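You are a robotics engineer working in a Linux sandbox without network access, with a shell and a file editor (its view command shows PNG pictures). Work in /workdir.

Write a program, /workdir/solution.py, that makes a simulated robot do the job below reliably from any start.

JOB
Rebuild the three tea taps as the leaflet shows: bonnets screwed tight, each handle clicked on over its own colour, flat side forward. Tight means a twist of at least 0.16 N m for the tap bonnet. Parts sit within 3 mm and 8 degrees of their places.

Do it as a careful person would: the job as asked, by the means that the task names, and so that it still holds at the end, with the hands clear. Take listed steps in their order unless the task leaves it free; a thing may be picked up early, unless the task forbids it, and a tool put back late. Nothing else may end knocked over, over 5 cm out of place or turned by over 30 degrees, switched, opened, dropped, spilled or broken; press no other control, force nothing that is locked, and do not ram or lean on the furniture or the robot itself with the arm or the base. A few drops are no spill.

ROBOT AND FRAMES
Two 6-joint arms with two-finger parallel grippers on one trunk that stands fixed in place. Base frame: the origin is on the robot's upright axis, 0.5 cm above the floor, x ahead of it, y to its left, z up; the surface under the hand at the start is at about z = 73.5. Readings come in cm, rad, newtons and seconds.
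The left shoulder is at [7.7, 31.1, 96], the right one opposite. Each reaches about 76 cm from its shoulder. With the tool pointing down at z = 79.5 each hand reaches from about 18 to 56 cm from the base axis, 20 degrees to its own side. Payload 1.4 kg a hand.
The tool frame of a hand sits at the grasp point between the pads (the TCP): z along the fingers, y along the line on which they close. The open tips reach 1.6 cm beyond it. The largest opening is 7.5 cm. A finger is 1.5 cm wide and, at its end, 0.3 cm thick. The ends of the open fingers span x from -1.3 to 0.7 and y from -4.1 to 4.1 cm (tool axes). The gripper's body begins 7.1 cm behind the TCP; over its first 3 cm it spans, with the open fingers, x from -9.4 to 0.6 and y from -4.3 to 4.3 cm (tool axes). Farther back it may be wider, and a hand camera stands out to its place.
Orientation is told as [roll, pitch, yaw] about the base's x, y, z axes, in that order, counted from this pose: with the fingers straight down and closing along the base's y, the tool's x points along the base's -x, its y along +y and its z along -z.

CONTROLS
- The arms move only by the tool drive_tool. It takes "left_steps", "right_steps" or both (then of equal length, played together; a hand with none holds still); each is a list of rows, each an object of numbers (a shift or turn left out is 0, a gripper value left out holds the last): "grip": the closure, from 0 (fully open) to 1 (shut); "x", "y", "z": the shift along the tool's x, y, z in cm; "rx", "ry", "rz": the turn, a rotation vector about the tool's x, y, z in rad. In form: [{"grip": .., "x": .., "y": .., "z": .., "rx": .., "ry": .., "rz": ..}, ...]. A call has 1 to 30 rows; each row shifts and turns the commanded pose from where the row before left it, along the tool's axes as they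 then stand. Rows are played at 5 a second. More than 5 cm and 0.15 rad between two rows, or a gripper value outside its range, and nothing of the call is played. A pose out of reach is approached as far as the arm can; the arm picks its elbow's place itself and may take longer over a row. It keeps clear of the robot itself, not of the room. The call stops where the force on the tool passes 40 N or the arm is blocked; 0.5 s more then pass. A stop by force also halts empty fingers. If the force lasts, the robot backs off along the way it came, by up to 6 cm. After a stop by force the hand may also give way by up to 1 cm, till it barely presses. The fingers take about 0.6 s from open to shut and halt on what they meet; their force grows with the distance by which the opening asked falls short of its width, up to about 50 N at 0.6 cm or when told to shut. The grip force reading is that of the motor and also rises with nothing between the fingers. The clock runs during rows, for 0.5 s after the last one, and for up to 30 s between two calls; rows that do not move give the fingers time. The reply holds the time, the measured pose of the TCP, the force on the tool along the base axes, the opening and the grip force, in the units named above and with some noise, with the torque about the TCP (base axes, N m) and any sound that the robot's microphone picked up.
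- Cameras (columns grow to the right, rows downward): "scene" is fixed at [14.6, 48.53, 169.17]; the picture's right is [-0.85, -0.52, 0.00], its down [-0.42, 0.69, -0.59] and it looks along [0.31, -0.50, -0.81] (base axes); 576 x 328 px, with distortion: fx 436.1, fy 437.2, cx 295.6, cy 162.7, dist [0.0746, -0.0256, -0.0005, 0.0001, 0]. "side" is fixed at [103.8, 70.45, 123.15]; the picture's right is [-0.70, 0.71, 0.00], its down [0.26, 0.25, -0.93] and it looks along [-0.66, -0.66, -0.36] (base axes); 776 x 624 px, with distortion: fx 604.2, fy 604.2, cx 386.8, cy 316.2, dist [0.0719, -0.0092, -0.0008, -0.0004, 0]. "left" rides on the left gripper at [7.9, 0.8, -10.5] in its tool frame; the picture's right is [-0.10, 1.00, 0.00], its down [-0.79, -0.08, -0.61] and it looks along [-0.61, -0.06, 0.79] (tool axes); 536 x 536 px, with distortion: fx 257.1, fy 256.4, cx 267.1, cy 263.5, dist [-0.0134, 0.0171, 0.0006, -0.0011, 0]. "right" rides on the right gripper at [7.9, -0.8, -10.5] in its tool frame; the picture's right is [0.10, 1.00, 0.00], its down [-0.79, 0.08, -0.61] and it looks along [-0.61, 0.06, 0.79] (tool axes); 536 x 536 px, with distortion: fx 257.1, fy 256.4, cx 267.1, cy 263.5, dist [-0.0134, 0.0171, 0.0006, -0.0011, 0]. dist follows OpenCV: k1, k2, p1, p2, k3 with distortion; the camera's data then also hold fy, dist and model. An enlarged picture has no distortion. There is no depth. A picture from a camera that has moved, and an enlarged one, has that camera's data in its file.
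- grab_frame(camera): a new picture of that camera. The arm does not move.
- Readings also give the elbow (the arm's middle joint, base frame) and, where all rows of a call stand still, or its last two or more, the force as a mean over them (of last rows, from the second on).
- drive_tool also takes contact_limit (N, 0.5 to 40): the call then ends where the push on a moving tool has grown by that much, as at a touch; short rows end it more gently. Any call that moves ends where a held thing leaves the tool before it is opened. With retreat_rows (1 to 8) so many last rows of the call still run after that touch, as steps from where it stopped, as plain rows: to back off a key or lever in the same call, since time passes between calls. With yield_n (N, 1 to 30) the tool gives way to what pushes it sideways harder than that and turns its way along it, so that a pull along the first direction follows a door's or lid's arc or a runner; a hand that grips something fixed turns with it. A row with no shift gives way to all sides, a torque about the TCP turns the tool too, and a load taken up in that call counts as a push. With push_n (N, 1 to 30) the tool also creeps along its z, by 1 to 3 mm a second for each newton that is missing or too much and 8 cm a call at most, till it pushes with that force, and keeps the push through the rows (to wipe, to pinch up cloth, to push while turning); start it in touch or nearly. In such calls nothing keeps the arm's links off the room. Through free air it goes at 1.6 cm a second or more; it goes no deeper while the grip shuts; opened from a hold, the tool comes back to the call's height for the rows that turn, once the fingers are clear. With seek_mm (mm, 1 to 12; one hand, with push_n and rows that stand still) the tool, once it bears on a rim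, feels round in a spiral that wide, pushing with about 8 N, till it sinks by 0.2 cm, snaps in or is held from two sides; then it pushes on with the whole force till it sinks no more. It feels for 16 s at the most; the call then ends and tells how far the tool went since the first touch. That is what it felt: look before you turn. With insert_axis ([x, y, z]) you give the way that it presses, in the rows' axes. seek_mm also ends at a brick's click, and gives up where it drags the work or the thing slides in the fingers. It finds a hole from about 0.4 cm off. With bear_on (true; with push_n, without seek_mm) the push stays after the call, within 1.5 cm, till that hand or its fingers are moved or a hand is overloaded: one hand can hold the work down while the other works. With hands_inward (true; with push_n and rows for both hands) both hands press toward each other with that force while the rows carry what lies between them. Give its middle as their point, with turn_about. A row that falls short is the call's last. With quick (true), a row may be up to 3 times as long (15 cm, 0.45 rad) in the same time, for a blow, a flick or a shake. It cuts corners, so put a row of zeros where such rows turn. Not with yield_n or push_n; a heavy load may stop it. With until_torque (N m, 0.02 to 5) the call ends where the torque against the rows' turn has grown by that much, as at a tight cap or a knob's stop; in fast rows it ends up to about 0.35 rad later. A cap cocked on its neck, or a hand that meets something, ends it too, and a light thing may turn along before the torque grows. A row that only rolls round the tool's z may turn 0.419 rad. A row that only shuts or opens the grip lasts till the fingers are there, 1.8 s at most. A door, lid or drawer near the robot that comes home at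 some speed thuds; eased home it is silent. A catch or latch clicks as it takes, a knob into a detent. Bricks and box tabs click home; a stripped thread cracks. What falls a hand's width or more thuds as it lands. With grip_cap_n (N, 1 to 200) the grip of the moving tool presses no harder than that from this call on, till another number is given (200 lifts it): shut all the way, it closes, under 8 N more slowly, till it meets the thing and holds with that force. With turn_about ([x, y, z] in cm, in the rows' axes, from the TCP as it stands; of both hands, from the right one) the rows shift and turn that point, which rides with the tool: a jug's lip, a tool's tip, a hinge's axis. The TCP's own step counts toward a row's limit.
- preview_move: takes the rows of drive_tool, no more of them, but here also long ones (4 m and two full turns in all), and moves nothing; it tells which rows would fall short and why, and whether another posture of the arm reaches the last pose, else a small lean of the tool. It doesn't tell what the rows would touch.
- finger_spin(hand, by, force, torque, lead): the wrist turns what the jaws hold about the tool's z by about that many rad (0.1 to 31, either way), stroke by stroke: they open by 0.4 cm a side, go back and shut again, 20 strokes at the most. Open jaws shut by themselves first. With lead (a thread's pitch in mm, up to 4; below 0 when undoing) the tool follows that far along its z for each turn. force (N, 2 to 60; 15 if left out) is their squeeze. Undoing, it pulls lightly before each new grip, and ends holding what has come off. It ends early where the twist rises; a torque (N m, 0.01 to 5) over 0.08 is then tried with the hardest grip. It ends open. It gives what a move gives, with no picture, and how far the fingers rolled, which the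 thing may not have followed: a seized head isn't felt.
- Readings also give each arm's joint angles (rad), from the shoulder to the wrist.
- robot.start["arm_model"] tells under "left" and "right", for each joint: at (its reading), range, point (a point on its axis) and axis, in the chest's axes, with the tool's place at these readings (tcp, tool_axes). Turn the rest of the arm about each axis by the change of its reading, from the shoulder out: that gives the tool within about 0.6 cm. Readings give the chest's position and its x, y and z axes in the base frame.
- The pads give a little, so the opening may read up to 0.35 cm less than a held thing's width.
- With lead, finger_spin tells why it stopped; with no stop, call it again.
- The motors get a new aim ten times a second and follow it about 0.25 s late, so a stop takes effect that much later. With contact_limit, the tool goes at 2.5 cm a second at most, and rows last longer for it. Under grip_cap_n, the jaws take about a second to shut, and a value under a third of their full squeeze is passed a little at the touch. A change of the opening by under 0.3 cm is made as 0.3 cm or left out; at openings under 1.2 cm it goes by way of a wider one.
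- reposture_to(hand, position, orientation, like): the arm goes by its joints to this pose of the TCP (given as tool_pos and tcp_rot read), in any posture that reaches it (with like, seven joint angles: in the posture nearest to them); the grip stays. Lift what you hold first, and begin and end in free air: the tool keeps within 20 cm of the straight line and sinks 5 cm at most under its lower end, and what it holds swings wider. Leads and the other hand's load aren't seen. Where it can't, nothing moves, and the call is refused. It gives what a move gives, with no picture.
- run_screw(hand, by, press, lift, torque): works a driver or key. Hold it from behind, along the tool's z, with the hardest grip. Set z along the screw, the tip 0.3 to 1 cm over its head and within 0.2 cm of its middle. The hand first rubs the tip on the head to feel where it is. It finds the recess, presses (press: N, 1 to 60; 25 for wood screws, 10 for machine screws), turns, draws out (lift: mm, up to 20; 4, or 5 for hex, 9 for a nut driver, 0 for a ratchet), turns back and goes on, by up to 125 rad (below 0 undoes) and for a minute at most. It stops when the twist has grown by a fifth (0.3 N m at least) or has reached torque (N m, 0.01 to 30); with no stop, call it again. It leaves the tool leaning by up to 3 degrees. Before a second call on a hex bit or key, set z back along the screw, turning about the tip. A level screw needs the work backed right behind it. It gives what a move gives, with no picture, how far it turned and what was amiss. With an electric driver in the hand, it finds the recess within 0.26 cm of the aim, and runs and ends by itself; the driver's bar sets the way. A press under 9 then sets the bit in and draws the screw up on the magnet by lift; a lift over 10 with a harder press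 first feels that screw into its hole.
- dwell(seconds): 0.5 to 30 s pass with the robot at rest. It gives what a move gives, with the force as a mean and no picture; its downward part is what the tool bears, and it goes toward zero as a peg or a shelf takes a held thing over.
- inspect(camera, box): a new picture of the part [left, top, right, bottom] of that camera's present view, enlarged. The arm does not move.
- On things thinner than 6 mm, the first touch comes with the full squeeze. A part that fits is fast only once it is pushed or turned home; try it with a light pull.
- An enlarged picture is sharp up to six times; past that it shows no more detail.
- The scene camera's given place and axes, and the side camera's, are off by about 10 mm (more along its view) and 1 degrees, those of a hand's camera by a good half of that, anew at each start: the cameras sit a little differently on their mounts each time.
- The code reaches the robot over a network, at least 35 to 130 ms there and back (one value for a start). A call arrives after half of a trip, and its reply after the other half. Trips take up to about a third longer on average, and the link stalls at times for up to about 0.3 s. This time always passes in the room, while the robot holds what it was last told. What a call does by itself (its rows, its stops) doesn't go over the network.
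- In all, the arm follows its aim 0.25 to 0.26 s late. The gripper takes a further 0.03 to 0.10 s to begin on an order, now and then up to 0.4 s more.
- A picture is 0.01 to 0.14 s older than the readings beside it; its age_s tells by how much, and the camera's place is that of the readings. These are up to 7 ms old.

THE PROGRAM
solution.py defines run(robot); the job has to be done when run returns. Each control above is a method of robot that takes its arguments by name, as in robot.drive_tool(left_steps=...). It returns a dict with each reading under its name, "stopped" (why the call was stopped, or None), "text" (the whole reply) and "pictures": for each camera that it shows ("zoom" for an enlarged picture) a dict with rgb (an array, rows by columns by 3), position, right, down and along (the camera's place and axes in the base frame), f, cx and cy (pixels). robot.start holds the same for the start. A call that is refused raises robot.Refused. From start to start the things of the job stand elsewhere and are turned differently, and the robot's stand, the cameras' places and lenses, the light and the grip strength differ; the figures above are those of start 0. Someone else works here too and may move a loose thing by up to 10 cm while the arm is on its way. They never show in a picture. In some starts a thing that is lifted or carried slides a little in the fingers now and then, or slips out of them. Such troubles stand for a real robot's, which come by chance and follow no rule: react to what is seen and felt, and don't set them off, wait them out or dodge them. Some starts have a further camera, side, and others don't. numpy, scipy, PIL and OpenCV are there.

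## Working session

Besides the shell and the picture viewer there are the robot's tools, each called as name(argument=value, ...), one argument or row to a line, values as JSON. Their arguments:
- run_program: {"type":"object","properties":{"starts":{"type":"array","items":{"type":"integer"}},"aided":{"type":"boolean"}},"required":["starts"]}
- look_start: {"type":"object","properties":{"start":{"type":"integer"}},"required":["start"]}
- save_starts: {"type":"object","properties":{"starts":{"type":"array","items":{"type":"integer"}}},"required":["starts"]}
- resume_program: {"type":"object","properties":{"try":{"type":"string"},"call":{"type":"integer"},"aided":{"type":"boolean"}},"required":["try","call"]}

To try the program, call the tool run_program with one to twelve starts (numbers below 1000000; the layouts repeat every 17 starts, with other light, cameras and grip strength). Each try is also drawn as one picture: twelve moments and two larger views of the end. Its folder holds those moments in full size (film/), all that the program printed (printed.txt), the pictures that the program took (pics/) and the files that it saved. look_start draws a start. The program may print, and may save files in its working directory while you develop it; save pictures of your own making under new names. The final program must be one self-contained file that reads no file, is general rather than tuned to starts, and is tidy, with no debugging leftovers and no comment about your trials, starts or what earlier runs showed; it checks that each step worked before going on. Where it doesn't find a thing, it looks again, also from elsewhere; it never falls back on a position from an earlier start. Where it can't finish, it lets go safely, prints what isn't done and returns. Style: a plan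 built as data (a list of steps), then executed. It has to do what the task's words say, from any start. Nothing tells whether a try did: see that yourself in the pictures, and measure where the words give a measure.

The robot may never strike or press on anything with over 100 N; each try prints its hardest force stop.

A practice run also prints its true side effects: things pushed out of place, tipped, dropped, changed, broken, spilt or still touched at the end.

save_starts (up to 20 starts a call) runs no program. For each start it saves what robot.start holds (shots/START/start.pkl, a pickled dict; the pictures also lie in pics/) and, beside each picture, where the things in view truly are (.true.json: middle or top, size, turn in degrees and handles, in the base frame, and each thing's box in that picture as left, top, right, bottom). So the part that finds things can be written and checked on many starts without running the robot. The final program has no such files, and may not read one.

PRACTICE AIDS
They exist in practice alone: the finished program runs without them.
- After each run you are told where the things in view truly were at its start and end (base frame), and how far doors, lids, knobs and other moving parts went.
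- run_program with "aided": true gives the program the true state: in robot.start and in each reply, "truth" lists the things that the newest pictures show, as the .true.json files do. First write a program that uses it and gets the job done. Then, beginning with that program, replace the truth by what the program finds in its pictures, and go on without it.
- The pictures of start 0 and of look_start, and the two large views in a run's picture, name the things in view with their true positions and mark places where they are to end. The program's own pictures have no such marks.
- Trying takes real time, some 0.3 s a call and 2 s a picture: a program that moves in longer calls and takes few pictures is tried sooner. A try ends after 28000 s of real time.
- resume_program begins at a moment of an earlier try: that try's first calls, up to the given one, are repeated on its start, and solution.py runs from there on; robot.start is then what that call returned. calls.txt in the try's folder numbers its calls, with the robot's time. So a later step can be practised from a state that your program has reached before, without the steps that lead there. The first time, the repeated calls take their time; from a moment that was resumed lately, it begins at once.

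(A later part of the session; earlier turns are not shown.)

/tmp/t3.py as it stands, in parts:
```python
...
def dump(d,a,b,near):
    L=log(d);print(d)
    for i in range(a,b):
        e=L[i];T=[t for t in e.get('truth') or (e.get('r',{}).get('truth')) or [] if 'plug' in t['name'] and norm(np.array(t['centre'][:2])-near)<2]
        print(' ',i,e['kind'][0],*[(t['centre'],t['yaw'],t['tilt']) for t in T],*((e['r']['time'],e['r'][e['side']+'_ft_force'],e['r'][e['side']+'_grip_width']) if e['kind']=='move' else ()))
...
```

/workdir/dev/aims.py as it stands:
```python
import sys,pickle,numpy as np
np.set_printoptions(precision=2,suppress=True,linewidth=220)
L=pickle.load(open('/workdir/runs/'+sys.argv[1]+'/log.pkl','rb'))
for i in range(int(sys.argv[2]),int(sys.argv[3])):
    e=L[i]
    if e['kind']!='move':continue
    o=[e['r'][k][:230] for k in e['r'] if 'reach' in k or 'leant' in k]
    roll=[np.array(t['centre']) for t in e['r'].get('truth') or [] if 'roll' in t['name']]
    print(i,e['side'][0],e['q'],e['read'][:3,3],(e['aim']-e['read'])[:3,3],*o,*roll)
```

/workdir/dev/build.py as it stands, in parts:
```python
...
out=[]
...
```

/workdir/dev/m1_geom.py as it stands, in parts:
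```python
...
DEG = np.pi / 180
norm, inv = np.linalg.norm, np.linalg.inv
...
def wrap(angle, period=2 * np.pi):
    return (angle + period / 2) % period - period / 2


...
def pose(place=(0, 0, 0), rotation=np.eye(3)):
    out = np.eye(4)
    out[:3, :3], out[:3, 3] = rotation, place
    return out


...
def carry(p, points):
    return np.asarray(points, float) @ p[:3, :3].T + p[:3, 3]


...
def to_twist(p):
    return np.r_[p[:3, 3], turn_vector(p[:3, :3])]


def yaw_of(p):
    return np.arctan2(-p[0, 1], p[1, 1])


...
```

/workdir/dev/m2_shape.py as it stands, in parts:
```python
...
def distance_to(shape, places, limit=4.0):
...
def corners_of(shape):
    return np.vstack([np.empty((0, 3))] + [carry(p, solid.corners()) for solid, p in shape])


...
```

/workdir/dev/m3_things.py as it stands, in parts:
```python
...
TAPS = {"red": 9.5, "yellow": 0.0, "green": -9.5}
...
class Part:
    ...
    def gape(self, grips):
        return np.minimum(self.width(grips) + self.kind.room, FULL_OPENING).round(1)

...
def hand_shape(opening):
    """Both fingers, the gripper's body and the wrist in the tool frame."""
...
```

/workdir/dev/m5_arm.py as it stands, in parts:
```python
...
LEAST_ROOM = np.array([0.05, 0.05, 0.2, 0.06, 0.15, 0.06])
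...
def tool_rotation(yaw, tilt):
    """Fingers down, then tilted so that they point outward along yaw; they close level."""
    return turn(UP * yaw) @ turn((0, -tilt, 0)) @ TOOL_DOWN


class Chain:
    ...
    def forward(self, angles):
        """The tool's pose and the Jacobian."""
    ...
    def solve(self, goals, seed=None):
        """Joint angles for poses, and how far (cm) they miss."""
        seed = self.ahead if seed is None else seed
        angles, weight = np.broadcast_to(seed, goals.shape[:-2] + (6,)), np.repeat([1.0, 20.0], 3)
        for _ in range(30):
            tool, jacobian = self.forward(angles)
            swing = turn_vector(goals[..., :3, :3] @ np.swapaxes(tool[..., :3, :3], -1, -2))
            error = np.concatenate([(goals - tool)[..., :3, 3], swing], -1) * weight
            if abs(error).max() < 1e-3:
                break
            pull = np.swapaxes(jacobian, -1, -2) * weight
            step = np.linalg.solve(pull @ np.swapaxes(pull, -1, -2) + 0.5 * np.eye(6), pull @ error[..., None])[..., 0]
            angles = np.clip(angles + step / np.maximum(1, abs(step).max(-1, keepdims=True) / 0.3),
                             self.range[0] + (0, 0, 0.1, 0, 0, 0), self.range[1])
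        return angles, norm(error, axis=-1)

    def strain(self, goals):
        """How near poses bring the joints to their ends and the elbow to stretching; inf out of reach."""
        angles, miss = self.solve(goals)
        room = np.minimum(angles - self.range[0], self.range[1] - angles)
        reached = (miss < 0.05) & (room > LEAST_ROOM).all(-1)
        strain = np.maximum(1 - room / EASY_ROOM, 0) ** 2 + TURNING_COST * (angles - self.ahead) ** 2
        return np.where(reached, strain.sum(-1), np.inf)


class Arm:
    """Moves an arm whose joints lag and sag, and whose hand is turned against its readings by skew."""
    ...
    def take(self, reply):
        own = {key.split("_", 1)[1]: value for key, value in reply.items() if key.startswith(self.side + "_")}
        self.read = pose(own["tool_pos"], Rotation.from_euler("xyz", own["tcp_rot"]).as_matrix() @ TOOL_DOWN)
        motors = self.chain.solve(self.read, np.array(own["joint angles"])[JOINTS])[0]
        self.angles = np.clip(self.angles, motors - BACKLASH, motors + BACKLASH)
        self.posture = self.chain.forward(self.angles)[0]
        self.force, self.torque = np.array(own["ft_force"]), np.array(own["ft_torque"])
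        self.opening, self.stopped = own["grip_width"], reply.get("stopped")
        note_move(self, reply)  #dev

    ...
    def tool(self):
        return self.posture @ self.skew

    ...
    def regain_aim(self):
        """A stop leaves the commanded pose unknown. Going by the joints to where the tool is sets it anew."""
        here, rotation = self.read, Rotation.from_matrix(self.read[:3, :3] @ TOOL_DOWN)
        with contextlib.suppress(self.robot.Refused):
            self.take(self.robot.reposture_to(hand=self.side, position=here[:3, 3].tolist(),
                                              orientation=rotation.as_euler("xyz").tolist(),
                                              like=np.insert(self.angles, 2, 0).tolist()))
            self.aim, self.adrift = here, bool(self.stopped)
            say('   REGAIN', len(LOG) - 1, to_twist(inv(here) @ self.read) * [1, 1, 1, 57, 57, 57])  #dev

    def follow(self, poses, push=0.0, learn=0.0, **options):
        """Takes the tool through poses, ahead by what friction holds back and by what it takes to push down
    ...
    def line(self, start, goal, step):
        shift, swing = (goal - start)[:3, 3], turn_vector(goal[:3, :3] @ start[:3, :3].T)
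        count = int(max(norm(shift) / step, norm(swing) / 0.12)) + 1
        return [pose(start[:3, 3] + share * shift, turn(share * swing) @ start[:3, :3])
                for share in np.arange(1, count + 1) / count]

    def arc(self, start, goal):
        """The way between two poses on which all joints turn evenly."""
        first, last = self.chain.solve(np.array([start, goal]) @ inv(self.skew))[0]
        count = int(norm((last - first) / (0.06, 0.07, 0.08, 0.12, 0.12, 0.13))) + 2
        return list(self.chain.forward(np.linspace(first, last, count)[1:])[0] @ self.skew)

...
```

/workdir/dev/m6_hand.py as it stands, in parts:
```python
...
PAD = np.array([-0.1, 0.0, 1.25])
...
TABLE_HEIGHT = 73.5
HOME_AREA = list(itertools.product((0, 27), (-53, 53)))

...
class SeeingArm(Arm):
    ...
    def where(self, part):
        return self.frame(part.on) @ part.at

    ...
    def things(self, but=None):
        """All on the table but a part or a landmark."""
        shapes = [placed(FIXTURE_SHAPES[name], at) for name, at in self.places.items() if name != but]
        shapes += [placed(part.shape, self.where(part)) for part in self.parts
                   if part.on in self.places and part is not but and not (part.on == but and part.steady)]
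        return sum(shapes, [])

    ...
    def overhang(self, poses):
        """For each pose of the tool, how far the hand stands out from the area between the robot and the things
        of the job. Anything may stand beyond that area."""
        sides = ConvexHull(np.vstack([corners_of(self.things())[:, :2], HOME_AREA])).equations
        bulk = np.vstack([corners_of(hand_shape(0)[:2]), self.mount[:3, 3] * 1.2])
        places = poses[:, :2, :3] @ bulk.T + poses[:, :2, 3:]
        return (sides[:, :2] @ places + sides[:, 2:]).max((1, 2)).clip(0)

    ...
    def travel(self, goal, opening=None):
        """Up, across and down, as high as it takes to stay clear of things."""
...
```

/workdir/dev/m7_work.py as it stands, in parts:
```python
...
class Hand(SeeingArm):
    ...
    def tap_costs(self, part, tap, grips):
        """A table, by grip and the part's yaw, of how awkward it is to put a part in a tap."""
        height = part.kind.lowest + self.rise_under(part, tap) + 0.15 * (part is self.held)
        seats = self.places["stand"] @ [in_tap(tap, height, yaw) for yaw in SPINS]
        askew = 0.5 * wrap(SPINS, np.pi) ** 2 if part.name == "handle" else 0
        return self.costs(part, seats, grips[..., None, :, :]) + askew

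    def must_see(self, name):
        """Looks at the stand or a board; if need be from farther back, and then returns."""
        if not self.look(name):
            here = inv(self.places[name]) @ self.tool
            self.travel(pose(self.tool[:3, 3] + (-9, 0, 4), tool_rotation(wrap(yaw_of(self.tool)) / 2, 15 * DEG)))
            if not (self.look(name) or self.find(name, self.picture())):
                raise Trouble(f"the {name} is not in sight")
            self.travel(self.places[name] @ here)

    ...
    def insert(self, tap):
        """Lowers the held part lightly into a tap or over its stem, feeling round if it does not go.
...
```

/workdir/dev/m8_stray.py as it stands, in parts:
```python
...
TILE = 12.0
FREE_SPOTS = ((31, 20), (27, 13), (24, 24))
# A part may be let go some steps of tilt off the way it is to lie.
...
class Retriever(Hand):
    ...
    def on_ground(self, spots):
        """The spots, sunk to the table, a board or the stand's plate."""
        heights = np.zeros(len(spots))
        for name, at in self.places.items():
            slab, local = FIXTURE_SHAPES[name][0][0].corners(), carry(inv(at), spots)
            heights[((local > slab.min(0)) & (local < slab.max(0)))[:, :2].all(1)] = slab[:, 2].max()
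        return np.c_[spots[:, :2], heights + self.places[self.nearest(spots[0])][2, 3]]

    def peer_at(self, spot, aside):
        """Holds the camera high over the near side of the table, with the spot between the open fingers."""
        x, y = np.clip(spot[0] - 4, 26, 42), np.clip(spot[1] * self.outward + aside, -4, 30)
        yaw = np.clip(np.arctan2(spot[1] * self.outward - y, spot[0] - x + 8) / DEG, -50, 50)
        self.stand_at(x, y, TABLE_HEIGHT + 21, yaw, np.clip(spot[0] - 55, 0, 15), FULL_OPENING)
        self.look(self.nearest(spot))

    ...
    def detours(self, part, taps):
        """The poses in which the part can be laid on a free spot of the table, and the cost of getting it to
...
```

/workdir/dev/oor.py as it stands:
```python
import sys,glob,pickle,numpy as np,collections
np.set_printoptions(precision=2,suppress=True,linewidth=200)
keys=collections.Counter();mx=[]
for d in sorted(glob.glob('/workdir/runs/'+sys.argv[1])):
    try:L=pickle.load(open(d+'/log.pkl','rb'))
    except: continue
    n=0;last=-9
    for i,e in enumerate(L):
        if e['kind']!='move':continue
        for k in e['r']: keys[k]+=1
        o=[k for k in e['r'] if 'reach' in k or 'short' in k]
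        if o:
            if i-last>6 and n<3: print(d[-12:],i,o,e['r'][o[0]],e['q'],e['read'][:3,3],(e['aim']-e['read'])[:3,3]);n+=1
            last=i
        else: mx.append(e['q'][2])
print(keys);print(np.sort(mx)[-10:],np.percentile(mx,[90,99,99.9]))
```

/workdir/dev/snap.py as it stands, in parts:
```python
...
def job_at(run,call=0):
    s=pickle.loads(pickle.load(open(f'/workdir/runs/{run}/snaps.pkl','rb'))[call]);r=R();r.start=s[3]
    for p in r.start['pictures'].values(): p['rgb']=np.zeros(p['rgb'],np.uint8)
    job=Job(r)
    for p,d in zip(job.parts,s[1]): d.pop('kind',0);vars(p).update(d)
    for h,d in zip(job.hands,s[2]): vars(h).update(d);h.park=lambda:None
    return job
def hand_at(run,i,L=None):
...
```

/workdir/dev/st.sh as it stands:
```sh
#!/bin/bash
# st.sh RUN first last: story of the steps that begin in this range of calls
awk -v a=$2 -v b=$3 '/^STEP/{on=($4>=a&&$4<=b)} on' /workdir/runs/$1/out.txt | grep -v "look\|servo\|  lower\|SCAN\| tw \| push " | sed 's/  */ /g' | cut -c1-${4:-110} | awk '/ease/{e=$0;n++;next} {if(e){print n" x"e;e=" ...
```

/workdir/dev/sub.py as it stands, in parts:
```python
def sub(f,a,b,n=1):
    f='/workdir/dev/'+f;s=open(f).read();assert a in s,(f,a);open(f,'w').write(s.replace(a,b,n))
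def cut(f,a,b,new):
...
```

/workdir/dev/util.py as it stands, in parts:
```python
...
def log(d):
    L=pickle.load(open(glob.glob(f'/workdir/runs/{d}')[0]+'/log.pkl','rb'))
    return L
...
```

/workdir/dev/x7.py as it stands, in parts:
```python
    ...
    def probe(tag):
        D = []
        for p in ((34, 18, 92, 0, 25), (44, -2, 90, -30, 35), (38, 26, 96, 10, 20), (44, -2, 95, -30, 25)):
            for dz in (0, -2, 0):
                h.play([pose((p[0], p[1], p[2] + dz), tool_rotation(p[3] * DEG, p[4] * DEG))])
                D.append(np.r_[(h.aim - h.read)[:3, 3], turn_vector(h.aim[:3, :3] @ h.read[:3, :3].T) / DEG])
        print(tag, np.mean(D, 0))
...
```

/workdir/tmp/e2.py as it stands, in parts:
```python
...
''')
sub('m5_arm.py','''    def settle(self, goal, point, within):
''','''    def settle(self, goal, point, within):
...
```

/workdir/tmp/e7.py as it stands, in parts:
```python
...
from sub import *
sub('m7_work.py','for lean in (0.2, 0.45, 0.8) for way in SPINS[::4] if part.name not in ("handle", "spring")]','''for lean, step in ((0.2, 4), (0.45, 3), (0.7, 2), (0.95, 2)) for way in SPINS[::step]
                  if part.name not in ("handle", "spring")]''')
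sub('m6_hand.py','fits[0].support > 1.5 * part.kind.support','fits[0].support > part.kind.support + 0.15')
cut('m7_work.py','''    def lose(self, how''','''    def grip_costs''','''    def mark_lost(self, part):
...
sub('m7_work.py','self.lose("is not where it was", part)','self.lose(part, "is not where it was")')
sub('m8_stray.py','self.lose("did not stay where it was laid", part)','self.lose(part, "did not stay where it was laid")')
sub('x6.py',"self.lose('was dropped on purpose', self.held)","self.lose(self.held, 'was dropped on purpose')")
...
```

```bash
cd /workdir && cat > dev/x9.py <<'E'
# experiment: where does the arm meet the robot's body
def run(robot):
    arm = Arm(robot, 'left'); rng = np.random.default_rng(int(abs(robot.start['left_tool_pos'][0]) * 1000 + abs(robot.start['left_tool_pos'][1]) * 100))
    start = pose((36, 22, 90), tool_rotation(0, 20 * DEG))
    arm.follow(arm.arc(arm.tool, start)); out = []
    while len(out) < 500:
        goal = pose((rng.uniform(16, 38), rng.uniform(-12, 40), rng.uniform(75, 80)), tool_rotation(rng.uniform(-180, 180) * DEG, rng.uniform(-75, 75) * DEG))
        if np.isinf(arm.chain.strain(goal)): continue
        way = arm.arc(arm.aim, goal); way = way[::-1][::max(1, len(way) // 5)][::-1]
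        rows, at = [], arm.aim
        for p in way:
            rows.append(dict(zip(("x", "y", "z", "rx", "ry", "rz"), to_twist(inv(at) @ p).tolist()))); at = p
        try: r = robot.preview_move(left_steps=rows)
        except robot.Refused as e: r = dict(text='REFUSED ' + str(e))
        out.append((goal, arm.chain.solve(goal)[0], r['text']))
    _pk.dump(out, open('probe.pkl', 'wb'))
E
python3 dev/build.py x9.py
```

```text
(no output)
```

run_program(
  starts=[0,1],
  aided=true,
)

```text
start 0: the program ran to its end; ended at 82 s after 501 calls; force stops 0; side effects: none; picture: runs/028_start0/film.png
truly, at the start (base frame, cm): rubber seat plug middle [45.0, 25.1, 75.7], turned -89.0 degrees; white stem middle [51.0, 25.2, 76.3], turned -89.0 degrees; steel spring middle [57.0, 25.2, 75.7], turned -89.0 degrees; rubber seat plug middle [45.1, 19.6, 75.7], turned -89.0 degrees; white stem middle [51.1, 19.7, 76.3], turned -89.0 degrees; steel spring middle [57.1, 19.7, 75.7], turned -89.0 degrees; rubber seat plug middle [45.1, 14.1, 75.7], turned -89.0 degrees; white stem middle [51.1, 14.2, 76.3], turned -89.0 degrees; steel spring middle [57.1, 14.2, 75.7], turned -89.0 degrees; tap bonnet middle [50.8, -27.1, 75.8], turned -61.0 degrees; red tap handle middle [61.7, -27.3, 77.5], turned -61.0 degrees; tap bonnet middle [53.4, -31.9, 75.8], turned -61.0 degrees; yellow tap handle middle [64.4, -32.1, 77.5], turned -61.0 degrees; tap bonnet middle [56.0, -36.7, 75.8], turned -61.0 degrees; green tap handle middle [59.1, -22.5, 77.5], turned -61.0 degrees; kitchen roll middle [60.6, 46.2, 85.0], turned -91.0 degrees
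truly, at the end (base frame, cm): rubber seat plug middle [45.0, 25.1, 75.7], turned -89.0 degrees; white stem middle [51.0, 25.2, 76.3], turned -89.0 degrees; steel spring middle [57.0, 25.2, 75.7], turned -89.0 degrees; rubber seat plug middle [45.1, 19.6, 75.7], turned -89.0 degrees; white stem middle [51.1, 19.7, 76.3], turned -89.0 degrees; steel spring middle [57.1, 19.7, 75.7], turned -89.0 degrees; rubber seat plug middle [45.1, 14.1, 75.7], turned -89.0 degrees; white stem middle [51.1, 14.2, 76.3], turned -89.0 degrees; steel spring middle [57.1, 14.2, 75.7], turned -89.0 degrees; tap bonnet middle [50.8, -27.1, 75.8], turned -61.0 degrees; red tap handle middle [61.7, -27.3, 77.5], turned -61.0 degrees; tap bonnet middle [53.4, -31.9, 75.8], turned -61.0 degrees; yellow tap handle middle [64.4, -32.1, 77.5], turned -61.0 degrees; tap bonnet middle [56.0, -36.7, 75.8], turned -61.0 degrees; green tap handle middle [59.1, -22.5, 77.5], turned -61.0 degrees; blue drain board middle [51.1, 19.7, 74.1], turned -89.0 degrees

start 1: the program ran to its end; ended at 82 s after 501 calls; force stops 0; side effects: none; picture: runs/028_start1/film.png
truly, at the start (base frame, cm): rubber seat plug middle [46.1, 24.6, 75.3], turned -95.0 degrees; white stem middle [52.1, 24.1, 75.9], turned -95.0 degrees; steel spring middle [58.0, 23.5, 75.3], turned -95.0 degrees; rubber seat plug middle [45.6, 19.2, 75.3], turned -95.0 degrees; white stem middle [51.5, 18.6, 75.9], turned -95.0 degrees; steel spring middle [57.5, 18.0, 75.3], turned -95.0 degrees; rubber seat plug middle [45.0, 13.7, 75.3], turned -95.0 degrees; white stem middle [51.0, 13.1, 75.9], turned -95.0 degrees; steel spring middle [57.0, 12.6, 75.3], turned -95.0 degrees; tap bonnet middle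 [39.4, -31.0, 75.4], turned -115.0 degrees; red tap handle middle [45.7, -40.0, 77.1], turned -115.0 degrees; tap bonnet middle [37.1, -36.0, 75.4], turned -115.0 degrees; yellow tap handle middle [43.3, -45.0, 77.1], turned -115.0 degrees; tap bonnet middle [34.7, -41.0, 75.4], turned -115.0 degrees; green tap handle middle [48.0, -35.0, 77.1], turned -115.0 degrees; blue peg board middle [41.6, -38.1, 74.0], turned -115.0 degrees
truly, at the end (base frame, cm): rubber seat plug middle [46.1, 24.6, 75.3], turned -95.0 degrees; white stem middle [52.1, 24.1, 75.9], turned -95.0 degrees; steel spring middle [58.0, 23.5, 75.3], turned -95.0 degrees; rubber seat plug middle [45.6, 19.2, 75.3], turned -95.0 degrees; white stem middle [51.5, 18.6, 75.9], turned -95.0 degrees; steel spring middle [57.5, 18.0, 75.3], turned -95.0 degrees; rubber seat plug middle [45.0, 13.7, 75.3], turned -95.0 degrees; white stem middle [51.0, 13.1, 75.9], turned -95.0 degrees; steel spring middle [57.0, 12.6, 75.3], turned -95.0 degrees; tap bonnet middle [39.4, -31.0, 75.4], turned -115.0 degrees; red tap handle middle [45.7, -40.0, 77.1], turned -115.0 degrees; tap bonnet middle [37.1, -36.0, 75.4], turned -115.0 degrees; yellow tap handle middle [43.3, -45.0, 77.1], turned -115.0 degrees; tap bonnet middle [34.7, -41.0, 75.4], turned -115.0 degrees; green tap handle middle [48.0, -35.0, 77.1], turned -115.0 degrees; blue drain board middle [51.5, 18.6, 73.7], turned -95.0 degrees
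```

```bash
cd /workdir && python3 dev/build.py dev && OMP_NUM_THREADS=1 python3 - <<'E'
import sys;sys.path.insert(0,'dev')
from snap import *
import collections
P=sum([pickle.load(open(f'runs/028_start{k}/probe.pkl','rb')) for k in (0,1)],[])
c=collections.Counter(re.sub(r'[-\d.]+','#',t)[:150] for _,_,t in P)
for k,v in c.most_common(12): print(v,k.replace('\n',' | '))
print([t for _,_,t in P if 'body' in t][:2])
E
```

```text
648 every row is in reach
189 left hand would fall short: row # (row #: the arm would meet the robot's body; short by # cm and # rad; no clear posture reaches the last pose from he
100 left hand would fall short: row #, # (row #: the arm would meet the robot's body; short by # cm and # rad; no clear posture reaches the last pose from
20 left hand would fall short: row #, #, # (row #: the arm would meet the robot's body; short by # cm and # rad; no clear posture reaches the last pose f
19 left hand would fall short: row # (row #: the arm would meet the other arm; short by # cm and # rad; no clear posture reaches the last pose from here;
17 left hand would fall short: row #, # (row #: the arm would meet the other arm; short by # cm and # rad; no clear posture reaches the last pose from he
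3 left hand would fall short: row # (row #: the arm would meet the other arm; short by # cm and # rad; no clear posture reaches the last pose from here)
2 left hand would fall short: row #, #, #, # (row #: the arm would meet the robot's body; short by # cm and # rad; no clear posture reaches the last pos
1 left hand would fall short: row # (row #: the arm would meet the robot's body; short by # cm and # rad; another posture of the arm reaches the last po
1 left hand would fall short: row #, #, # (row #: the arm would meet the other arm; short by # cm and # rad; another posture of the arm reaches the last
["left hand would fall short: row 6 (row 6: the arm would meet the robot's body; short by 1.7 cm and 0.017 rad; no clear posture reaches the last pose from here; it does with the tool turned by [-0.209, 0.14, -0.07] rad about the base axes)", "left hand would fall short: row 5, 6 (row 5: the arm would meet the robot's body; short by 0.4 cm and 0.035 rad; no clear posture reaches the last pose from here)"]
```

```bash
cd /workdir && cat > tmp/pr.py <<'E'
import sys;sys.path.insert(0,'dev')
from snap import *
P=sum([pickle.load(open(f'runs/028_start{k}/probe.pkl','rb')) for k in (0,1)],[])
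G=np.array([p[0] for p in P]);Q=np.array([p[1] for p in P]);B=np.array([1 if 'body' in p[2] else 2 if 'other' in p[2] else 0 for p in P])
img=np.full((620,1500,3),255,np.uint8)
for k,pt in enumerate([(0,0,0),(-4.4,0,-14),(-4.4,0,-22)]):
    X=G[:,:3,:3]@np.array(pt,float)+G[:,:3,3]
    for x in range(0,60,10): cv2.line(img,(k*500+x*8,0),(k*500+x*8,620),(200,200,200));cv2.putText(img,str(x),(k*500+x*8,12),0,.4,(0,0,0))
    for y in range(-20,60,10): cv2.line(img,(k*500,440-y*8),(k*500+420,440-y*8),(200,200,200));cv2.putText(img,str(y),(k*500+425,440-y*8),0,.4,(0,0,0))
    for x,b in zip(X,B): cv2.circle(img,(int(k*500+x[0]*8),int(440-x[1]*8)),3,[(0,160,0),(0,0,255),(255,0,0)][b],-1)
cv2.imwrite('tmp/a.png',img)
E
OMP_NUM_THREADS=1 python3 tmp/pr.py
```

```text
(no output)
```

View /workdir/tmp/a.png

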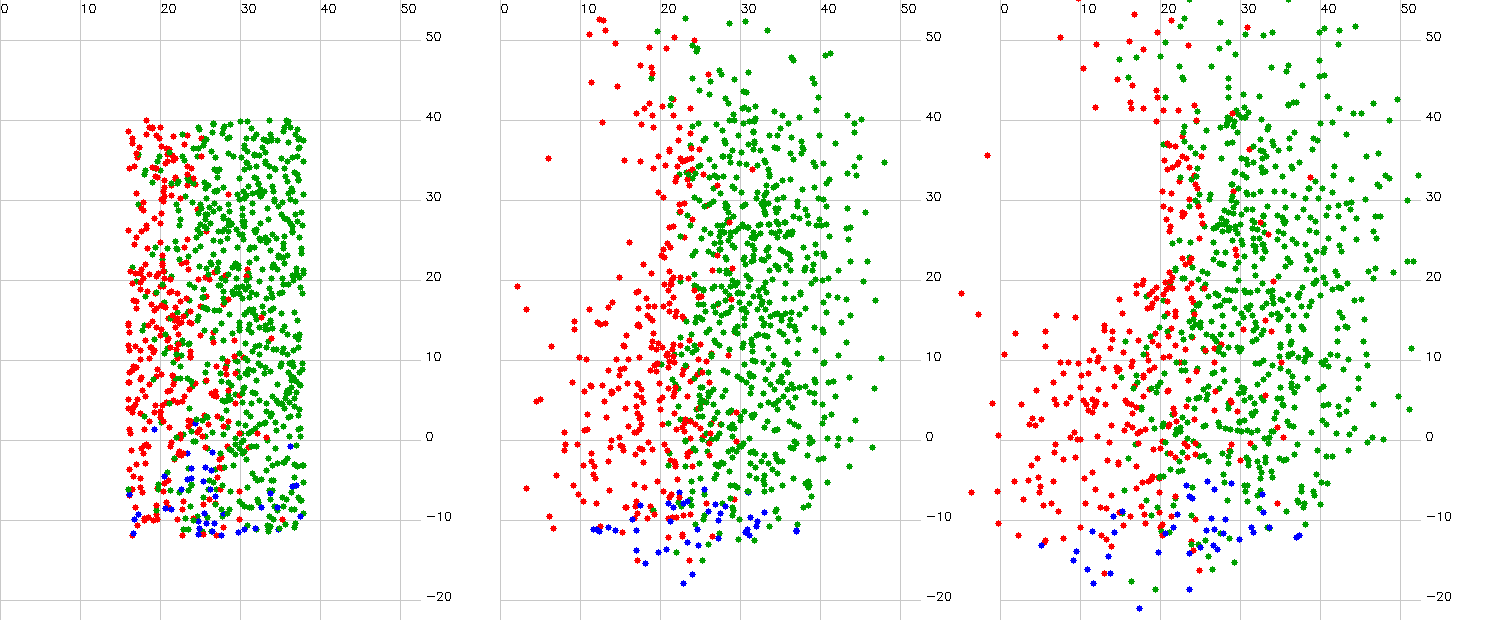

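```bash
cd /workdir && cat >> tmp/pr.py <<'E'
mount=np.array([7.9,0.8,-10.5])
bulk = np.vstack([corners_of(hand_shape(0)[:2]), mount * 1.2])
for name,pts in (('bulk',bulk),('bulk+tcp',np.vstack([bulk,[0,0,1.6]]))):
    X=(G[:,0,:3]@pts.T+G[:,0,3:]).min(1)
    print(name)
    for a in range(8,26): m=(X>=a)&(X<a+1);print(a,np.bincount(B[m],minlength=3))
m=(B==1)&(X>18)
for g,q,p in zip(G[m],Q[m],np.array(P,dtype=object)[m]): print(g[:3,3],q,carry(g,mount),p[2][28:110])
m=(B==2)&(X>18)
for g,q,p in zip(G[m],Q[m],np.array(P,dtype=object)[m]): print(g[:3,3],q,carry(g,mount),carry(g,bulk)[:,1].min(),p[2][28:110])
E
OMP_NUM_THREADS=1 python3 tmp/pr.py
```

```text
bulk
8 [ 5 10  1]
9 [ 6 13  1]
10 [ 5 24  1]
11 [ 7 18  1]
12 [ 6 27  1]
13 [18 24  0]
14 [ 9 28  3]
15 [18 21  1]
16 [31 25  5]
17 [30  9  1]
18 [48  4  5]
19 [40  2  1]
20 [38  0  2]
21 [30  1  3]
22 [47  0  0]
23 [29  0  1]
24 [39  0  1]
25 [40  0  1]
bulk+tcp
8 [ 5 10  1]
9 [ 6 13  1]
10 [ 5 24  1]
11 [ 7 18  1]
12 [ 6 27  1]
13 [18 24  0]
14 [ 9 29  3]
15 [20 27  1]
16 [33 27  5]
17 [31  7  1]
18 [51  0  5]
19 [39  0  1]
20 [40  0  2]
21 [34  0  3]
22 [45  0  0]
23 [29  0  1]
24 [34  0  1]
25 [36  0  1]
[26.5   -3.786 79.944] [ 1.067  0.664  1.661  0.73   1.47  -0.861] [30.509  4.556 89.305] -13.467547428891477 row 5 (row 5: the arm would meet the other arm; short by 3.0 cm and 0.157 rad; no 
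[36.353 -0.799 78.083] [1.015 1.01  1.247 1.197 2.401 1.983] [26.895 -9.93  78.773] -18.10526574818811 row 6 (row 6: the arm would meet the other arm; short by 2.1 cm and 0.087 rad; no 
[36.55  -5.872 79.935] [ 1.001  0.992  1.109  1.069  1.698 -1.353] [41.689 -1.864 91.373] -16.958992865582868 row 6 (row 6: the arm would meet the other arm; short by 6.1 cm and 0.384 rad; no 
[23.404 -4.956 76.271] [1.067 0.952 1.34  0.96  1.541 0.264] [19.355  0.377 87.605] -15.990292514931154 row 6 (row 6: the arm would meet the other arm; short by 3.5 cm and 0.087 rad; no 
[33.837 -6.75  79.915] [ 0.927  1.283  0.529  1.416  1.574 -0.032] [30.494 -0.591 91.059] -18.022391612094072 row 5 (row 5: the arm would meet the other arm; short by 6.5 cm and 0.192 rad; no 
[34.733 -8.414 78.174] [ 1.122  1.004  1.217  0.929  1.878 -1.54 ] [38.968 -7.12  90.571] -18.877492058636903 row 5, 6 (row 5: the arm would meet the other arm; short by 0.7 cm and 0.052 rad; 
[37.018 -5.714 78.346] [ 0.931  1.281  0.597  1.339  1.627 -0.639] [37.828  1.166 89.541] -16.215626623788324 row 5 (row 5: the arm would meet the other arm; short by 6.4 cm and 0.279 rad; no 
[ 24.822 -10.228  77.656] [0.993 1.103 1.012 1.155 1.403 0.91 ] [19.37  -9.029 89.578] -15.865309673745745 row 5 (row 5: the arm would meet the other arm; short by 7.0 cm and 0.105 rad; no 
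[25.505 -9.194 75.751] [ 1.21   1.306  0.7    1.349  1.701 -0.54 ] [27.262 -4.383 87.878] -24.042657854152232 row 5, 6 (row 5: the arm would meet the other arm; short by 7.0 cm and 0.314 rad; 
[ 29.807 -11.591  78.075] [0.965 0.974 1.188 0.981 1.587 1.624] [ 22.935 -15.901  88.443] -16.76262580482552 row 6 (row 6: the arm would meet the other arm; short by 3.5 cm and 0.07 rad; no c
[ 31.994 -11.027  78.879] [1.046 0.925 1.234 0.846 1.926 1.194] [ 20.795 -12.158  85.705] -16.61137647229944 row 6 (row 6: the arm would meet the other arm; short by 6.0 cm and 0.035 rad; no 
[27.892 -9.243 77.999] [ 1.03   0.752  1.603  0.523  1.304 -0.774] [31.637  1.325 84.897] -16.884931292578997 row 5 (row 5: the arm would meet the other arm; short by 2.7 cm and 0.122 rad; no 
[26.887 -7.089 77.125] [ 1.062  0.756  1.627  0.543  1.472 -0.422] [26.917  3.082 85.483] -15.186041048454475 row 7 (row 7: the arm would meet the other arm; short by 3.0 cm and 0.122 rad; no 
[24.428  2.045 78.769] [ 1.105  1.129  1.104  1.442  1.736 -0.272] [25.045  3.326 91.856] -19.291054733923765 row 5, 6 (row 5: the arm would meet the other arm; short by 0.4 cm and 0.035 rad; 
[37.557 -9.525 76.014] [ 1.039  1.08   1.115  0.918  1.745 -1.735] [43.381 -8.127 87.737] -18.10369777958558 row 6 (row 6: the arm would meet the other arm; short by 8.1 cm and 0.489 rad; no 
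[ 30.503 -11.247  78.597] [ 0.983  0.859  1.379  0.689  1.203 -1.026] [36.518 -1.39  84.919] -18.908714171739135 row 6 (row 6: the arm would meet the other arm; short by 1.2 cm and 0.052 rad; no 
```

```bash
cd /workdir && cat dev/sub.py && cat > tmp/e.py <<'E'
import sys;sys.path.insert(0,'/workdir/dev')
from sub import *
sub('m5_arm.py','''        """Joint angles for poses, and how far (cm) they miss."""
        seed = self.ahead if seed is None else seed
''','''        """Joint angles for poses, and how far (cm) they miss. Without a seed they keep off the joints' ends."""
        low, high = self.range + np.outer((1, -1), LEAST_ROOM) * (seed is None)
        seed = self.ahead if seed is None else seed
''')
sub('m5_arm.py','''            step = np.linalg.solve(pull @''','''            wish = pull @ error[..., None]
            pull = pull * np.where(wish < 0, (angles > low)[..., None], (angles < high)[..., None])
            step = np.linalg.solve(pull @''')
sub('m5_arm.py','''/ 0.3),
                             self.range[0] + (0, 0, 0.1, 0, 0, 0), self.range[1])''','''/ 0.3), low, high)''')
sub('m5_arm.py','''        reached = (miss < 0.05) & (room > LEAST_ROOM).all(-1)
''','')
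sub('m5_arm.py','np.where(reached, strain','np.where(miss < 0.05, strain')
sub('m5_arm.py','''        self.opening, self.stopped = own["grip_width"], reply.get("stopped")
''','''        self.opening = own["grip_width"]
        self.stopped = bool(reply.get("stopped")) or any("out of reach" in key for key in own)
''')
sub('m5_arm.py','here, bool(self.stopped)','here, self.stopped')
sub('m6_hand.py','itertools.product((0, 27), (-53, 53))','itertools.product((22, 27), (-53, 53))')
sub('m6_hand.py','self.mount[:3, 3] * 1.2])','self.mount[:3, 3] * 1.2, PAD])')
sub('m7_work.py','''            self.travel(pose(self.tool[:3, 3] + (-9, 0, 4), tool_rotation(wrap(yaw_of(self.tool)) / 2, 15 * DEG)))
''','''            x, y, z = self.tool[:3, 3]
            self.travel(pose((max(x - 9, 32), y, z + 4), tool_rotation(wrap(yaw_of(self.tool)) / 2, 15 * DEG)))
''')
E
python3 tmp/e.py && python3 dev/build.py dev && cat > tmp/t.py <<'E'
import sys;sys.path.insert(0,'dev')
from snap import *
job=job_at('027_start206');h=job.hands[0]
for g in [pose((42,-4,94.5),tool_rotation(0,0)),pose((42,8,94.5),tool_rotation(0,0)),pose((42,30,94.5),tool_rotation(0.8,0))]+[pose((33,20,z),tool_rotation(0,-35*DEG)) for z in range(76,104,2)]:
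    q,m=h.chain.solve(g);T=h.chain.forward(q)[0];print(g[:3,3],q,m.round(2),(T-g)[:3,3],to_twist(inv(g)@T)[3:]/DEG)
E
OMP_NUM_THREADS=1 python3 tmp/t.py; grep -n "def yaw_of" -A4 dev/m1_geom.py
```

```text
def sub(f,a,b,n=1):
    f='/workdir/dev/'+f;s=open(f).read();assert a in s,(f,a);open(f,'w').write(s.replace(a,b,n))
def cut(f,a,b,new):
    p='/workdir/dev/'+f;s=open(p).read();i=s.index(a);j=s.index(b,i) if b else len(s);open(p,'w').write(s[:i]+new+s[j:])
[42.  -4.  94.5] [0.697 0.973 0.563 1.476 1.564 0.709] 3.2 [-1.178  0.981 -1.043] [ 5.095 -5.407 -0.68 ]
[42.   8.  94.5] [0.498 0.79  0.866 1.476 1.57  0.499] 0.23 [-0.082  0.044 -0.092] [ 0.287 -0.469 -0.028]
[42.  30.  94.5] [-0.081  0.472  1.379  1.291  1.571  0.719] 0.0 [-0.  0. -0.] [ 0. -0.  0.]
[33. 20. 76.] [0.244 1.085 1.369 1.285 1.432 0.201] 0.0 [-0.001  0.     0.   ] [ 0.    -0.002 -0.   ]
[33. 20. 78.] [0.244 1.036 1.375 1.328 1.432 0.201] 0.0 [-0.  0. -0.] [ 0.    -0.001 -0.   ]
[33. 20. 80.] [0.244 0.99  1.374 1.374 1.432 0.201] 0.0 [-0.  0. -0.] [ 0. -0. -0.]
[33. 20. 82.] [0.244 0.948 1.367 1.423 1.432 0.201] 0.0 [-0.  0. -0.] [ 0. -0. -0.]
[33. 20. 84.] [0.244 0.909 1.353 1.476 1.432 0.201] 0.0 [-0.002  0.    -0.001] [ 0.002 -0.008 -0.   ]
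[33. 20. 86.] [0.243 0.836 1.395 1.476 1.43  0.206] 0.79 [-0.357  0.052 -0.324] [ 0.491 -1.709 -0.035]
[33. 20. 88.] [0.243 0.765 1.432 1.476 1.427 0.21 ] 1.65 [-0.709  0.093 -0.739] [ 1.044 -3.539 -0.07 ]
[33. 20. 90.] [0.242 0.698 1.464 1.476 1.424 0.216] 2.58 [-1.044  0.118 -1.243] [ 1.66  -5.484 -0.104]
[33. 20. 92.] [0.242 0.633 1.491 1.476 1.421 0.221] 3.57 [-1.353  0.125 -1.831] [ 2.34  -7.528 -0.137]
[33. 20. 94.] [0.241 0.571 1.514 1.476 1.417 0.228] 4.63 [-1.624  0.108 -2.493] [ 3.083 -9.661 -0.169]
[33. 20. 96.] [0.241 0.513 1.531 1.476 1.412 0.234] 5.73 [-1.85   0.065 -3.217] [  3.892 -11.871  -0.2  ]
[33. 20. 98.] [0.24  0.458 1.543 1.476 1.406 0.242] 6.87 [-2.027 -0.006 -3.989] [  4.769 -14.149  -0.23 ]
[ 33.  20. 100.] [0.24  0.406 1.55  1.476 1.4   0.25 ] 8.05 [-2.152 -0.107 -4.795] [  5.717 -16.488  -0.261]
[ 33.  20. 102.] [0.24  0.358 1.553 1.476 1.394 0.259] 9.25 [-2.225 -0.239 -5.62 ] [  6.743 -18.88   -0.294]
68:def yaw_of(p):
69-    return np.arctan2(-p[0, 1], p[1, 1])
70-
71-
72-def lean_of(p):
```

```bash
cd /workdir && cat > tmp/t.py <<'E'
import sys,glob;sys.path.insert(0,'dev')
from snap import *
seen=set()
cands=[(31,20),(27,13),(24,24),(30,10),(30,28),(28,22),(33,14),(30,36),(34,4)]
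print(cands)
for d in sorted(glob.glob('runs/02[3-6]*'))[::-1]:
    k=int(d.split('start')[1])%17
    if k in seen: continue
    try: sn=sorted(pickle.load(open(d+'/snaps.pkl','rb')))
    except: continue
    if len(sn)<3: continue
    seen.add(k);job=job_at(d[5:],sn[1]);o=[]
    for h in job.hands:
        spots=h.on_ground(np.array([(x,y*h.outward,73.5) for x,y in cands]))
        o.append(distance_to(h.things(),spots,15.).round().astype(int))
    print(k,d[5:],*o,'tap x',carry(h.places['stand'],[(0,y,0) for y in TAPS.values()])[:,0].min().round(1))
E
OMP_NUM_THREADS=1 python3 tmp/t.py
```

```text
[(31, 20), (27, 13), (24, 24), (30, 10), (30, 28), (28, 22), (33, 14), (30, 36), (34, 4)]
7 026_start211 [ 1  6  7  9  1  4  5  0 15] [15 15 15 15 15 15 14 15 15] tap x 52.5
6 026_start210 [ 8 14 13 12  6 10  8  4 10] [ 9 14 15 11 10 12  8 10 11] tap x 48.0
5 026_start209 [13 15 15 14 15 15 11 14 10] [ 8 13 14 11  7 10  7  5 11] tap x 49.5
4 026_start208 [13 15 15 15 13 15 12 11 12] [ 8 10 15  9 11 11  5 14 14] tap x 50.5
3 026_start207 [ 8 12 15 11  9 11  7  9 12] [15 15 15 15 15 15 15 15 13] tap x 48.3
2 026_start206 [12 15 15 12 13 15  9 13 11] [15 15 15 15 15 15 14 15 13] tap x 50.7
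1 026_start205 [11 15 15 11 13 15  9 15  8] [ 9 15 14 15  7 11 10  4 13] tap x 50.3
0 026_start204 [11 15 15 12 12 14  9 13  7] [15 15 15 15 15 15 13 15 12] tap x 50.3
16 026_start203 [13 15 15 15 14 15 10 15 14] [10 15 15 15 12 13  8 13 14] tap x 52.1
15 026_start202 [10 15 15 15 11 10 12 15 12] [15 15 15 15 15 15 14 15 12] tap x 49.6
14 026_start201 [12 15 15 15  8 13 13  7 14] [15 15 15 15 14 15 14 13 14] tap x 51.2
13 026_start200 [14 15 15 15 10 15 15 15 15] [15 15 15 15 15 15 14 15 12] tap x 49.5
12 024_start131 [15 15 15 15 15 15 13 15 13] [ 2  9  9 12  3  5  8  3 13] tap x 50.8
11 024_start130 [15 15 15 15 15 15 15 15 13] [ 9 15 14 15  6 11  9  3 12] tap x 49.7
10 024_start129 [15 15 15 15 15 15 12 15 13] [ 9 15 13 15  6 11 10  2 13] tap x 50.9
9 023_start128 [ 5  9 12  7  6  8  3  6 12] [15 15 15 15 15 15 14 15 13] tap x 50.7
8 023_start127 [ 4 12 10 14  5  5  9  8 10] [15 15 15 15 15 15 13 15 11] tap x 48.2
```

```bash
cd /workdir && cat > tmp/t.py <<'E'
import sys,glob,time;sys.path.insert(0,'dev')
from snap import *
for run in ('026_start211','026_start204'):
  sn=sorted(pickle.load(open(f'runs/{run}/snaps.pkl','rb')));job=job_at(run,sn[1])
  for spot in [(31,20),(30,10),(32,7),(34,4),(28,22)]:
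    S.FREE_SPOTS=(spot,);o=[]
    for i in (0,3,6,9,12):
        p=job.parts[i];h=job.hands[0]
        r,fr,fg=h.detours(p,['yellow']);o.append(p.name+' '+' '.join('%.1f'%x for x in fr.reshape(-1,12).min(1))+' |%d%%'%(100*np.isfinite(fg).mean()))
    print(run,spot,*o)
E
OMP_NUM_THREADS=1 python3 tmp/t.py
```

```text
026_start211 (31, 20) plug 0.9 2.0 inf |77% stem inf |27% spring 1.4 inf |36% bonnet 1.3 0.7 3.4 6.0 |100% handle 1.3 1.1 |76%
026_start211 (30, 10) plug 0.8 0.7 5.3 |100% stem 1.0 |86% spring 1.0 1.2 |90% bonnet 0.8 0.7 3.4 5.2 |100% handle 1.1 0.8 |81%
026_start211 (32, 7) plug 0.6 0.8 4.9 |100% stem 1.0 |86% spring 0.8 1.2 |90% bonnet 0.7 0.7 3.4 4.9 |100% handle 1.1 0.8 |83%
026_start211 (34, 4) plug 0.5 0.8 4.7 |100% stem 1.0 |86% spring 0.7 1.2 |90% bonnet 0.5 0.8 3.5 4.5 |100% handle 1.0 0.9 |84%
026_start211 (28, 22) plug 1.0 0.7 5.3 |100% stem 1.1 |85% spring 1.2 1.2 |89% bonnet 1.1 0.6 3.4 5.2 |100% handle 1.3 0.8 |83%
026_start204 (31, 20) plug 1.0 0.7 4.9 |100% stem 0.9 |85% spring 1.2 1.1 |90% bonnet 1.0 0.7 3.1 4.6 |100% handle 1.1 0.8 |82%
026_start204 (30, 10) plug 0.9 0.8 5.0 |100% stem 1.0 |85% spring 1.1 1.3 |90% bonnet 0.9 0.8 3.5 4.7 |100% handle 1.2 0.9 |82%
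026_start204 (32, 7) plug 0.8 0.9 5.3 |100% stem 1.1 |85% spring 1.0 1.3 |90% bonnet 0.8 0.8 3.5 4.8 |100% handle 1.2 1.0 |82%
026_start204 (34, 4) plug 0.7 1.0 5.4 |100% stem 1.3 |85% spring 0.9 1.4 |90% bonnet 0.7 0.9 3.7 4.8 |100% handle 1.4 1.0 |82%
026_start204 (28, 22) plug 1.2 0.7 5.0 |100% stem 0.9 |85% spring 1.4 1.1 |90% bonnet 1.2 0.6 3.3 4.7 |100% handle 1.0 0.8 |82%
```

```bash
cd /workdir && cat > tmp/e.py <<'E'
import sys;sys.path.insert(0,'/workdir/dev')
from sub import *
sub('m8_stray.py','((31, 20), (27, 13), (24, 24))','((32, 16), (33, 6), (28, 23))')
sub('m8_stray.py','np.clip(spot[0] - 4, 26, 42)','np.clip(spot[0] - 4, 28, 41)')
E
python3 tmp/e.py && python3 dev/build.py dev; grep -h -B7 "plug has moved" runs/02[67]*/out.txt | grep -v "look\|servo" | cut -c1-170; grep -h "TROUBLE" runs/02[67]*/out.txt | cut -d' ' -f3- | sort | uniq -c | sort -rn
```

```text
   examine 60 plug left 0.39 255 moved [-0.02 -0.03  0.02] [0.13 0.38 0.01] alt 0 
   examine 70 plug left 0.38 254 moved [ 0.27 -0.22 -0.2 ] [-5.28 -5.73 -0.02] alt 2 
TROUBLE 70 the plug has moved in the fingers
--
   LOWERED 0 0 9.08
   examine 100 plug left 0.49 149 moved [ 0.02 -0.    0.08] [-5.39 -6.79 -0.16] alt 0 TRUE [52.6, 1.5, 83.2] tilt 9 yaw -162.0 d [ 0.2 -0.1 -0.3]
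   examine 110 plug left 0.60 217 moved [ 0.04 -0.04 -0.03] [-0.51 -0.47 -0.99] alt 0 TRUE [52.7, 1.5, 84.2] tilt 1 yaw -161.0 d [ 0.2 -0.  -0.2]
TROUBLE 110 the plug has moved in the fingers
     12 the fingers missed the stem
      9 the fingers missed the spring
      7 the handle is not where it was
      6 the spring is not where it was
      6 the spring has turned in the fingers
      6 the fingers missed the plug
      6 no hand can take the spring
      5 no stem for the red tap is to be found
      4 a part did not stay in the yellow tap
      4 a part did not stay in the red tap
      2 the spring slipped out of the fingers
      2 the plug is not where it was
      2 the plug has moved in the fingers
      1 the stem does not go into the green tap
      1 the spring is askew in the green tap
      1 the spring did not stay in the red tap
      1 the spring did not stay in the green tap
      1 the plug is askew in the yellow tap
      1 the handle did not stay in the yellow tap
      1 the bonnet slipped out of the fingers
      1 the bonnet is not where it was
      1 a part did not stay in the green tap
```

```bash
cd /workdir && cat > tmp/t.py <<'E'
import sys,glob,time;sys.path.insert(0,'dev')
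from snap import *
for run,i,tap in (('027_start211',110,'yellow'),('026_start206',70,'green')):
    L=util.log(run);job,h,e=hand_at(run,i,L);part=h.held
    for at in (part.at,inv(h.tool)@e['fits'][0][1]):
        part.at=at;g=inv(at)
        print([(p.name,p.tap,p.at[:3,3]) for p in job.parts if p.tap])
        print(run,'pad',carry(g,PAD),'gape',part.gape(g),h.tap_costs(part,tap,g).round(1))
E
OMP_NUM_THREADS=1 python3 tmp/t.py; bash dev/st.sh 027_start211 0 110 150; python3 dev/v.py 026_start206 60 70
```

```text
[('plug', 'green', array([-0.025, -9.46 ,  9.233]))]
027_start211 pad [0.033 0.046 1.731] gape 3.8 [inf inf inf inf inf inf inf inf inf inf inf inf inf inf inf inf inf inf inf inf inf inf inf inf inf inf inf inf inf inf inf inf inf inf inf inf]
[('plug', 'green', array([-0.025, -9.46 ,  9.233]))]
027_start211 pad [0.004 0.011 1.758] gape 3.8 [inf inf inf inf inf inf inf inf inf inf inf inf inf inf inf inf inf inf inf inf inf inf inf inf inf inf inf inf inf inf inf inf inf inf inf inf]
[('plug', 'green', array([-0.033, -9.557,  9.223]))]
026_start206 pad [0.019 0.03  1.858] gape 3.8 [inf inf inf inf inf inf inf inf inf inf inf inf inf inf inf inf inf inf inf inf inf inf inf inf inf inf inf inf inf inf inf inf inf inf inf inf]
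[('plug', 'green', array([-0.033, -9.557,  9.223]))]
026_start206 pad [-0.182  0.009  2.097] gape 3.8 [inf inf inf inf inf inf inf inf inf inf inf inf inf inf inf inf inf inf inf inf inf inf inf inf inf inf inf inf inf inf inf inf inf inf inf inf]
STEP 0 call 0 survey None None attempt 0
mount left [-0.72 0.42 0.29 -0.09 -0.16 -0.05] 0.83
find 4 left drain board [0.7 0.24 0.48 0.26 0.24 0.24 0.21 0.26 0.22 0.22 0.24 0.21] 342
find 4 left stand [0.63 0.17 0.16] 398
mount right [-0.39 -0.09 0.41 0.05 -0.06 0.07] 0.90
find 9 right peg board [0.76 0.28 0.24 0.27 0.24 0.14 0.32 0.21 0.18 0.17 0.2 0.19] 318
find 9 right stand [0.7 0.25 0.28] 382
colours ('green', 'red', 'yellow') 2.83 [-0.75 0.66 0.09 0.81 -0.47 -0.34 0.58 0.21 -0.79]
STEP 1 call 13 fit plug green attempt 0
 EASIEST right 2 38 70 0.63
 examine 18 plug drain board 0.66 257 moved [ 0.01 0.01 -0.02] [ 0.14 -0.06 -0. ] alt 0 TRUE [34.8, 22.2, 75.2] tilt 0 yaw -86.0 d [ 0.7 -0.1 -0.4]
 closed 28 2.00 [-0.04 0.01 0.1 ]
 examine 32 plug right 0.51 229 moved [-0.08 -0.06 0.04] [ 0.02 -0.07 -0.19] alt 0 TRUE [53.4, -8.5, 86.9] tilt 0 yaw -125.0 d [ 0.4 -0.1 -0.6]
 examine 36 plug right 0.50 230 moved [ 0. -0.01 0. ] [-0.1 -0.08 -0.11] alt 0 TRUE [53.3, -7.9, 84.2] tilt 0 yaw -124.0 d [ 0.4 -0.2 -0.6]
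 LOWERED 0 0 9.06
 examine 46 plug right 0.45 153 moved [-0.03 -0.03 0.01] [-0.09 0.28 0.15] alt 0 TRUE [53.3, -7.9, 83.3] tilt 0 yaw -124.0 d [ 0.4 -0.2 -0.7]
 examine 52 plug stand 0.63 216 moved [ 0.02 0.05 -0.01] [0.11 0.2 0. ] alt 0 TRUE [53.3, -7.9, 83.3] tilt 0 yaw -124.0 d [ 0.5 -0.1 -0.6]
 NOW [-0.02 0.04 9.23] 0 -39
STEP 2 call 53 fit plug yellow attempt 0
 EASIEST left 0 28 60 0.66
 examine 60 plug drain board 0.03 258 moved [-0.01 -0.19 -0.02] [-0.08 -0.01 0. ] alt 0 TRUE [37.0, 32.8, 75.2] tilt 0 yaw -79.0 d [-2.9 0.5 -0.2]
TROUBLE 60 the plug is not where it was
STEP 2 call 61 fit plug yellow attempt 1
 SEARCH plug [-15.71 33.22 1.19]
 examine 70 plug stand 0.23 152 moved [-0.19 -0.07 2.07] [ -1.23 -42.09 2.46] alt 42 TRUE [53.3, -7.9, 83.3] tilt 0 yaw -124.0 d [-1. 9.6 -0.1]
 examine 74 plug drain board 0.81 131 moved [ 0.01 0.01 -0.02] [-0.18 0.2 0. ] alt 0 TRUE [37.0, 32.8, 75.2] tilt 0 yaw -79.0 d [ 0.1 0.2 -0.2]
 EASIEST left 0 28 50 0.55
 examine 79 plug drain board 0.66 258 moved [-0.03 0.01 0.08] [-0.47 0.25 -0. ] alt 0 TRUE [37.0, 32.8, 75.2] tilt 0 yaw -79.0 d [ 0.2 0.2 -0.3]
 closed 83 2.13 [-0.02 0.02 -0.02]
 examine 87 plug left 0.59 221 moved [ 0.04 -0.05 -0.04] [ 0.45 0.53 -0.11] alt 0 TRUE [52.2, 2.0, 86.9] tilt 2 yaw -166.0 d [ 0.3 -0.1 -0.4]
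 examine 91 plug left 0.61 221 moved [-0.02 0.02 0.01] [ 0.03 0.1 -0.05] alt 0 TRUE [52.5, 1.6, 84.3] tilt 0 yaw -166.0 d [ 0.3 -0.1 -0.3]
 LOWERED 0 0 9.08
 examine 100 plug left 0.49 149 moved [ 0.02 -0. 0.08] [-5.39 -6.79 -0.16] alt 0 TRUE [52.6, 1.5, 83.2] tilt 9 yaw -162.0 d [ 0.2 -0.1 -0.3]
 examine 110 plug left 0.60 217 moved [ 0.04 -0.04 -0.03] [-0.51 -0.47 -0.99] alt 0 TRUE [52.7, 1.5, 84.2] tilt 1 yaw -161.0 d [ 0.2 -0. -0.2]
TROUBLE 110 the plug has moved in the fingers
```

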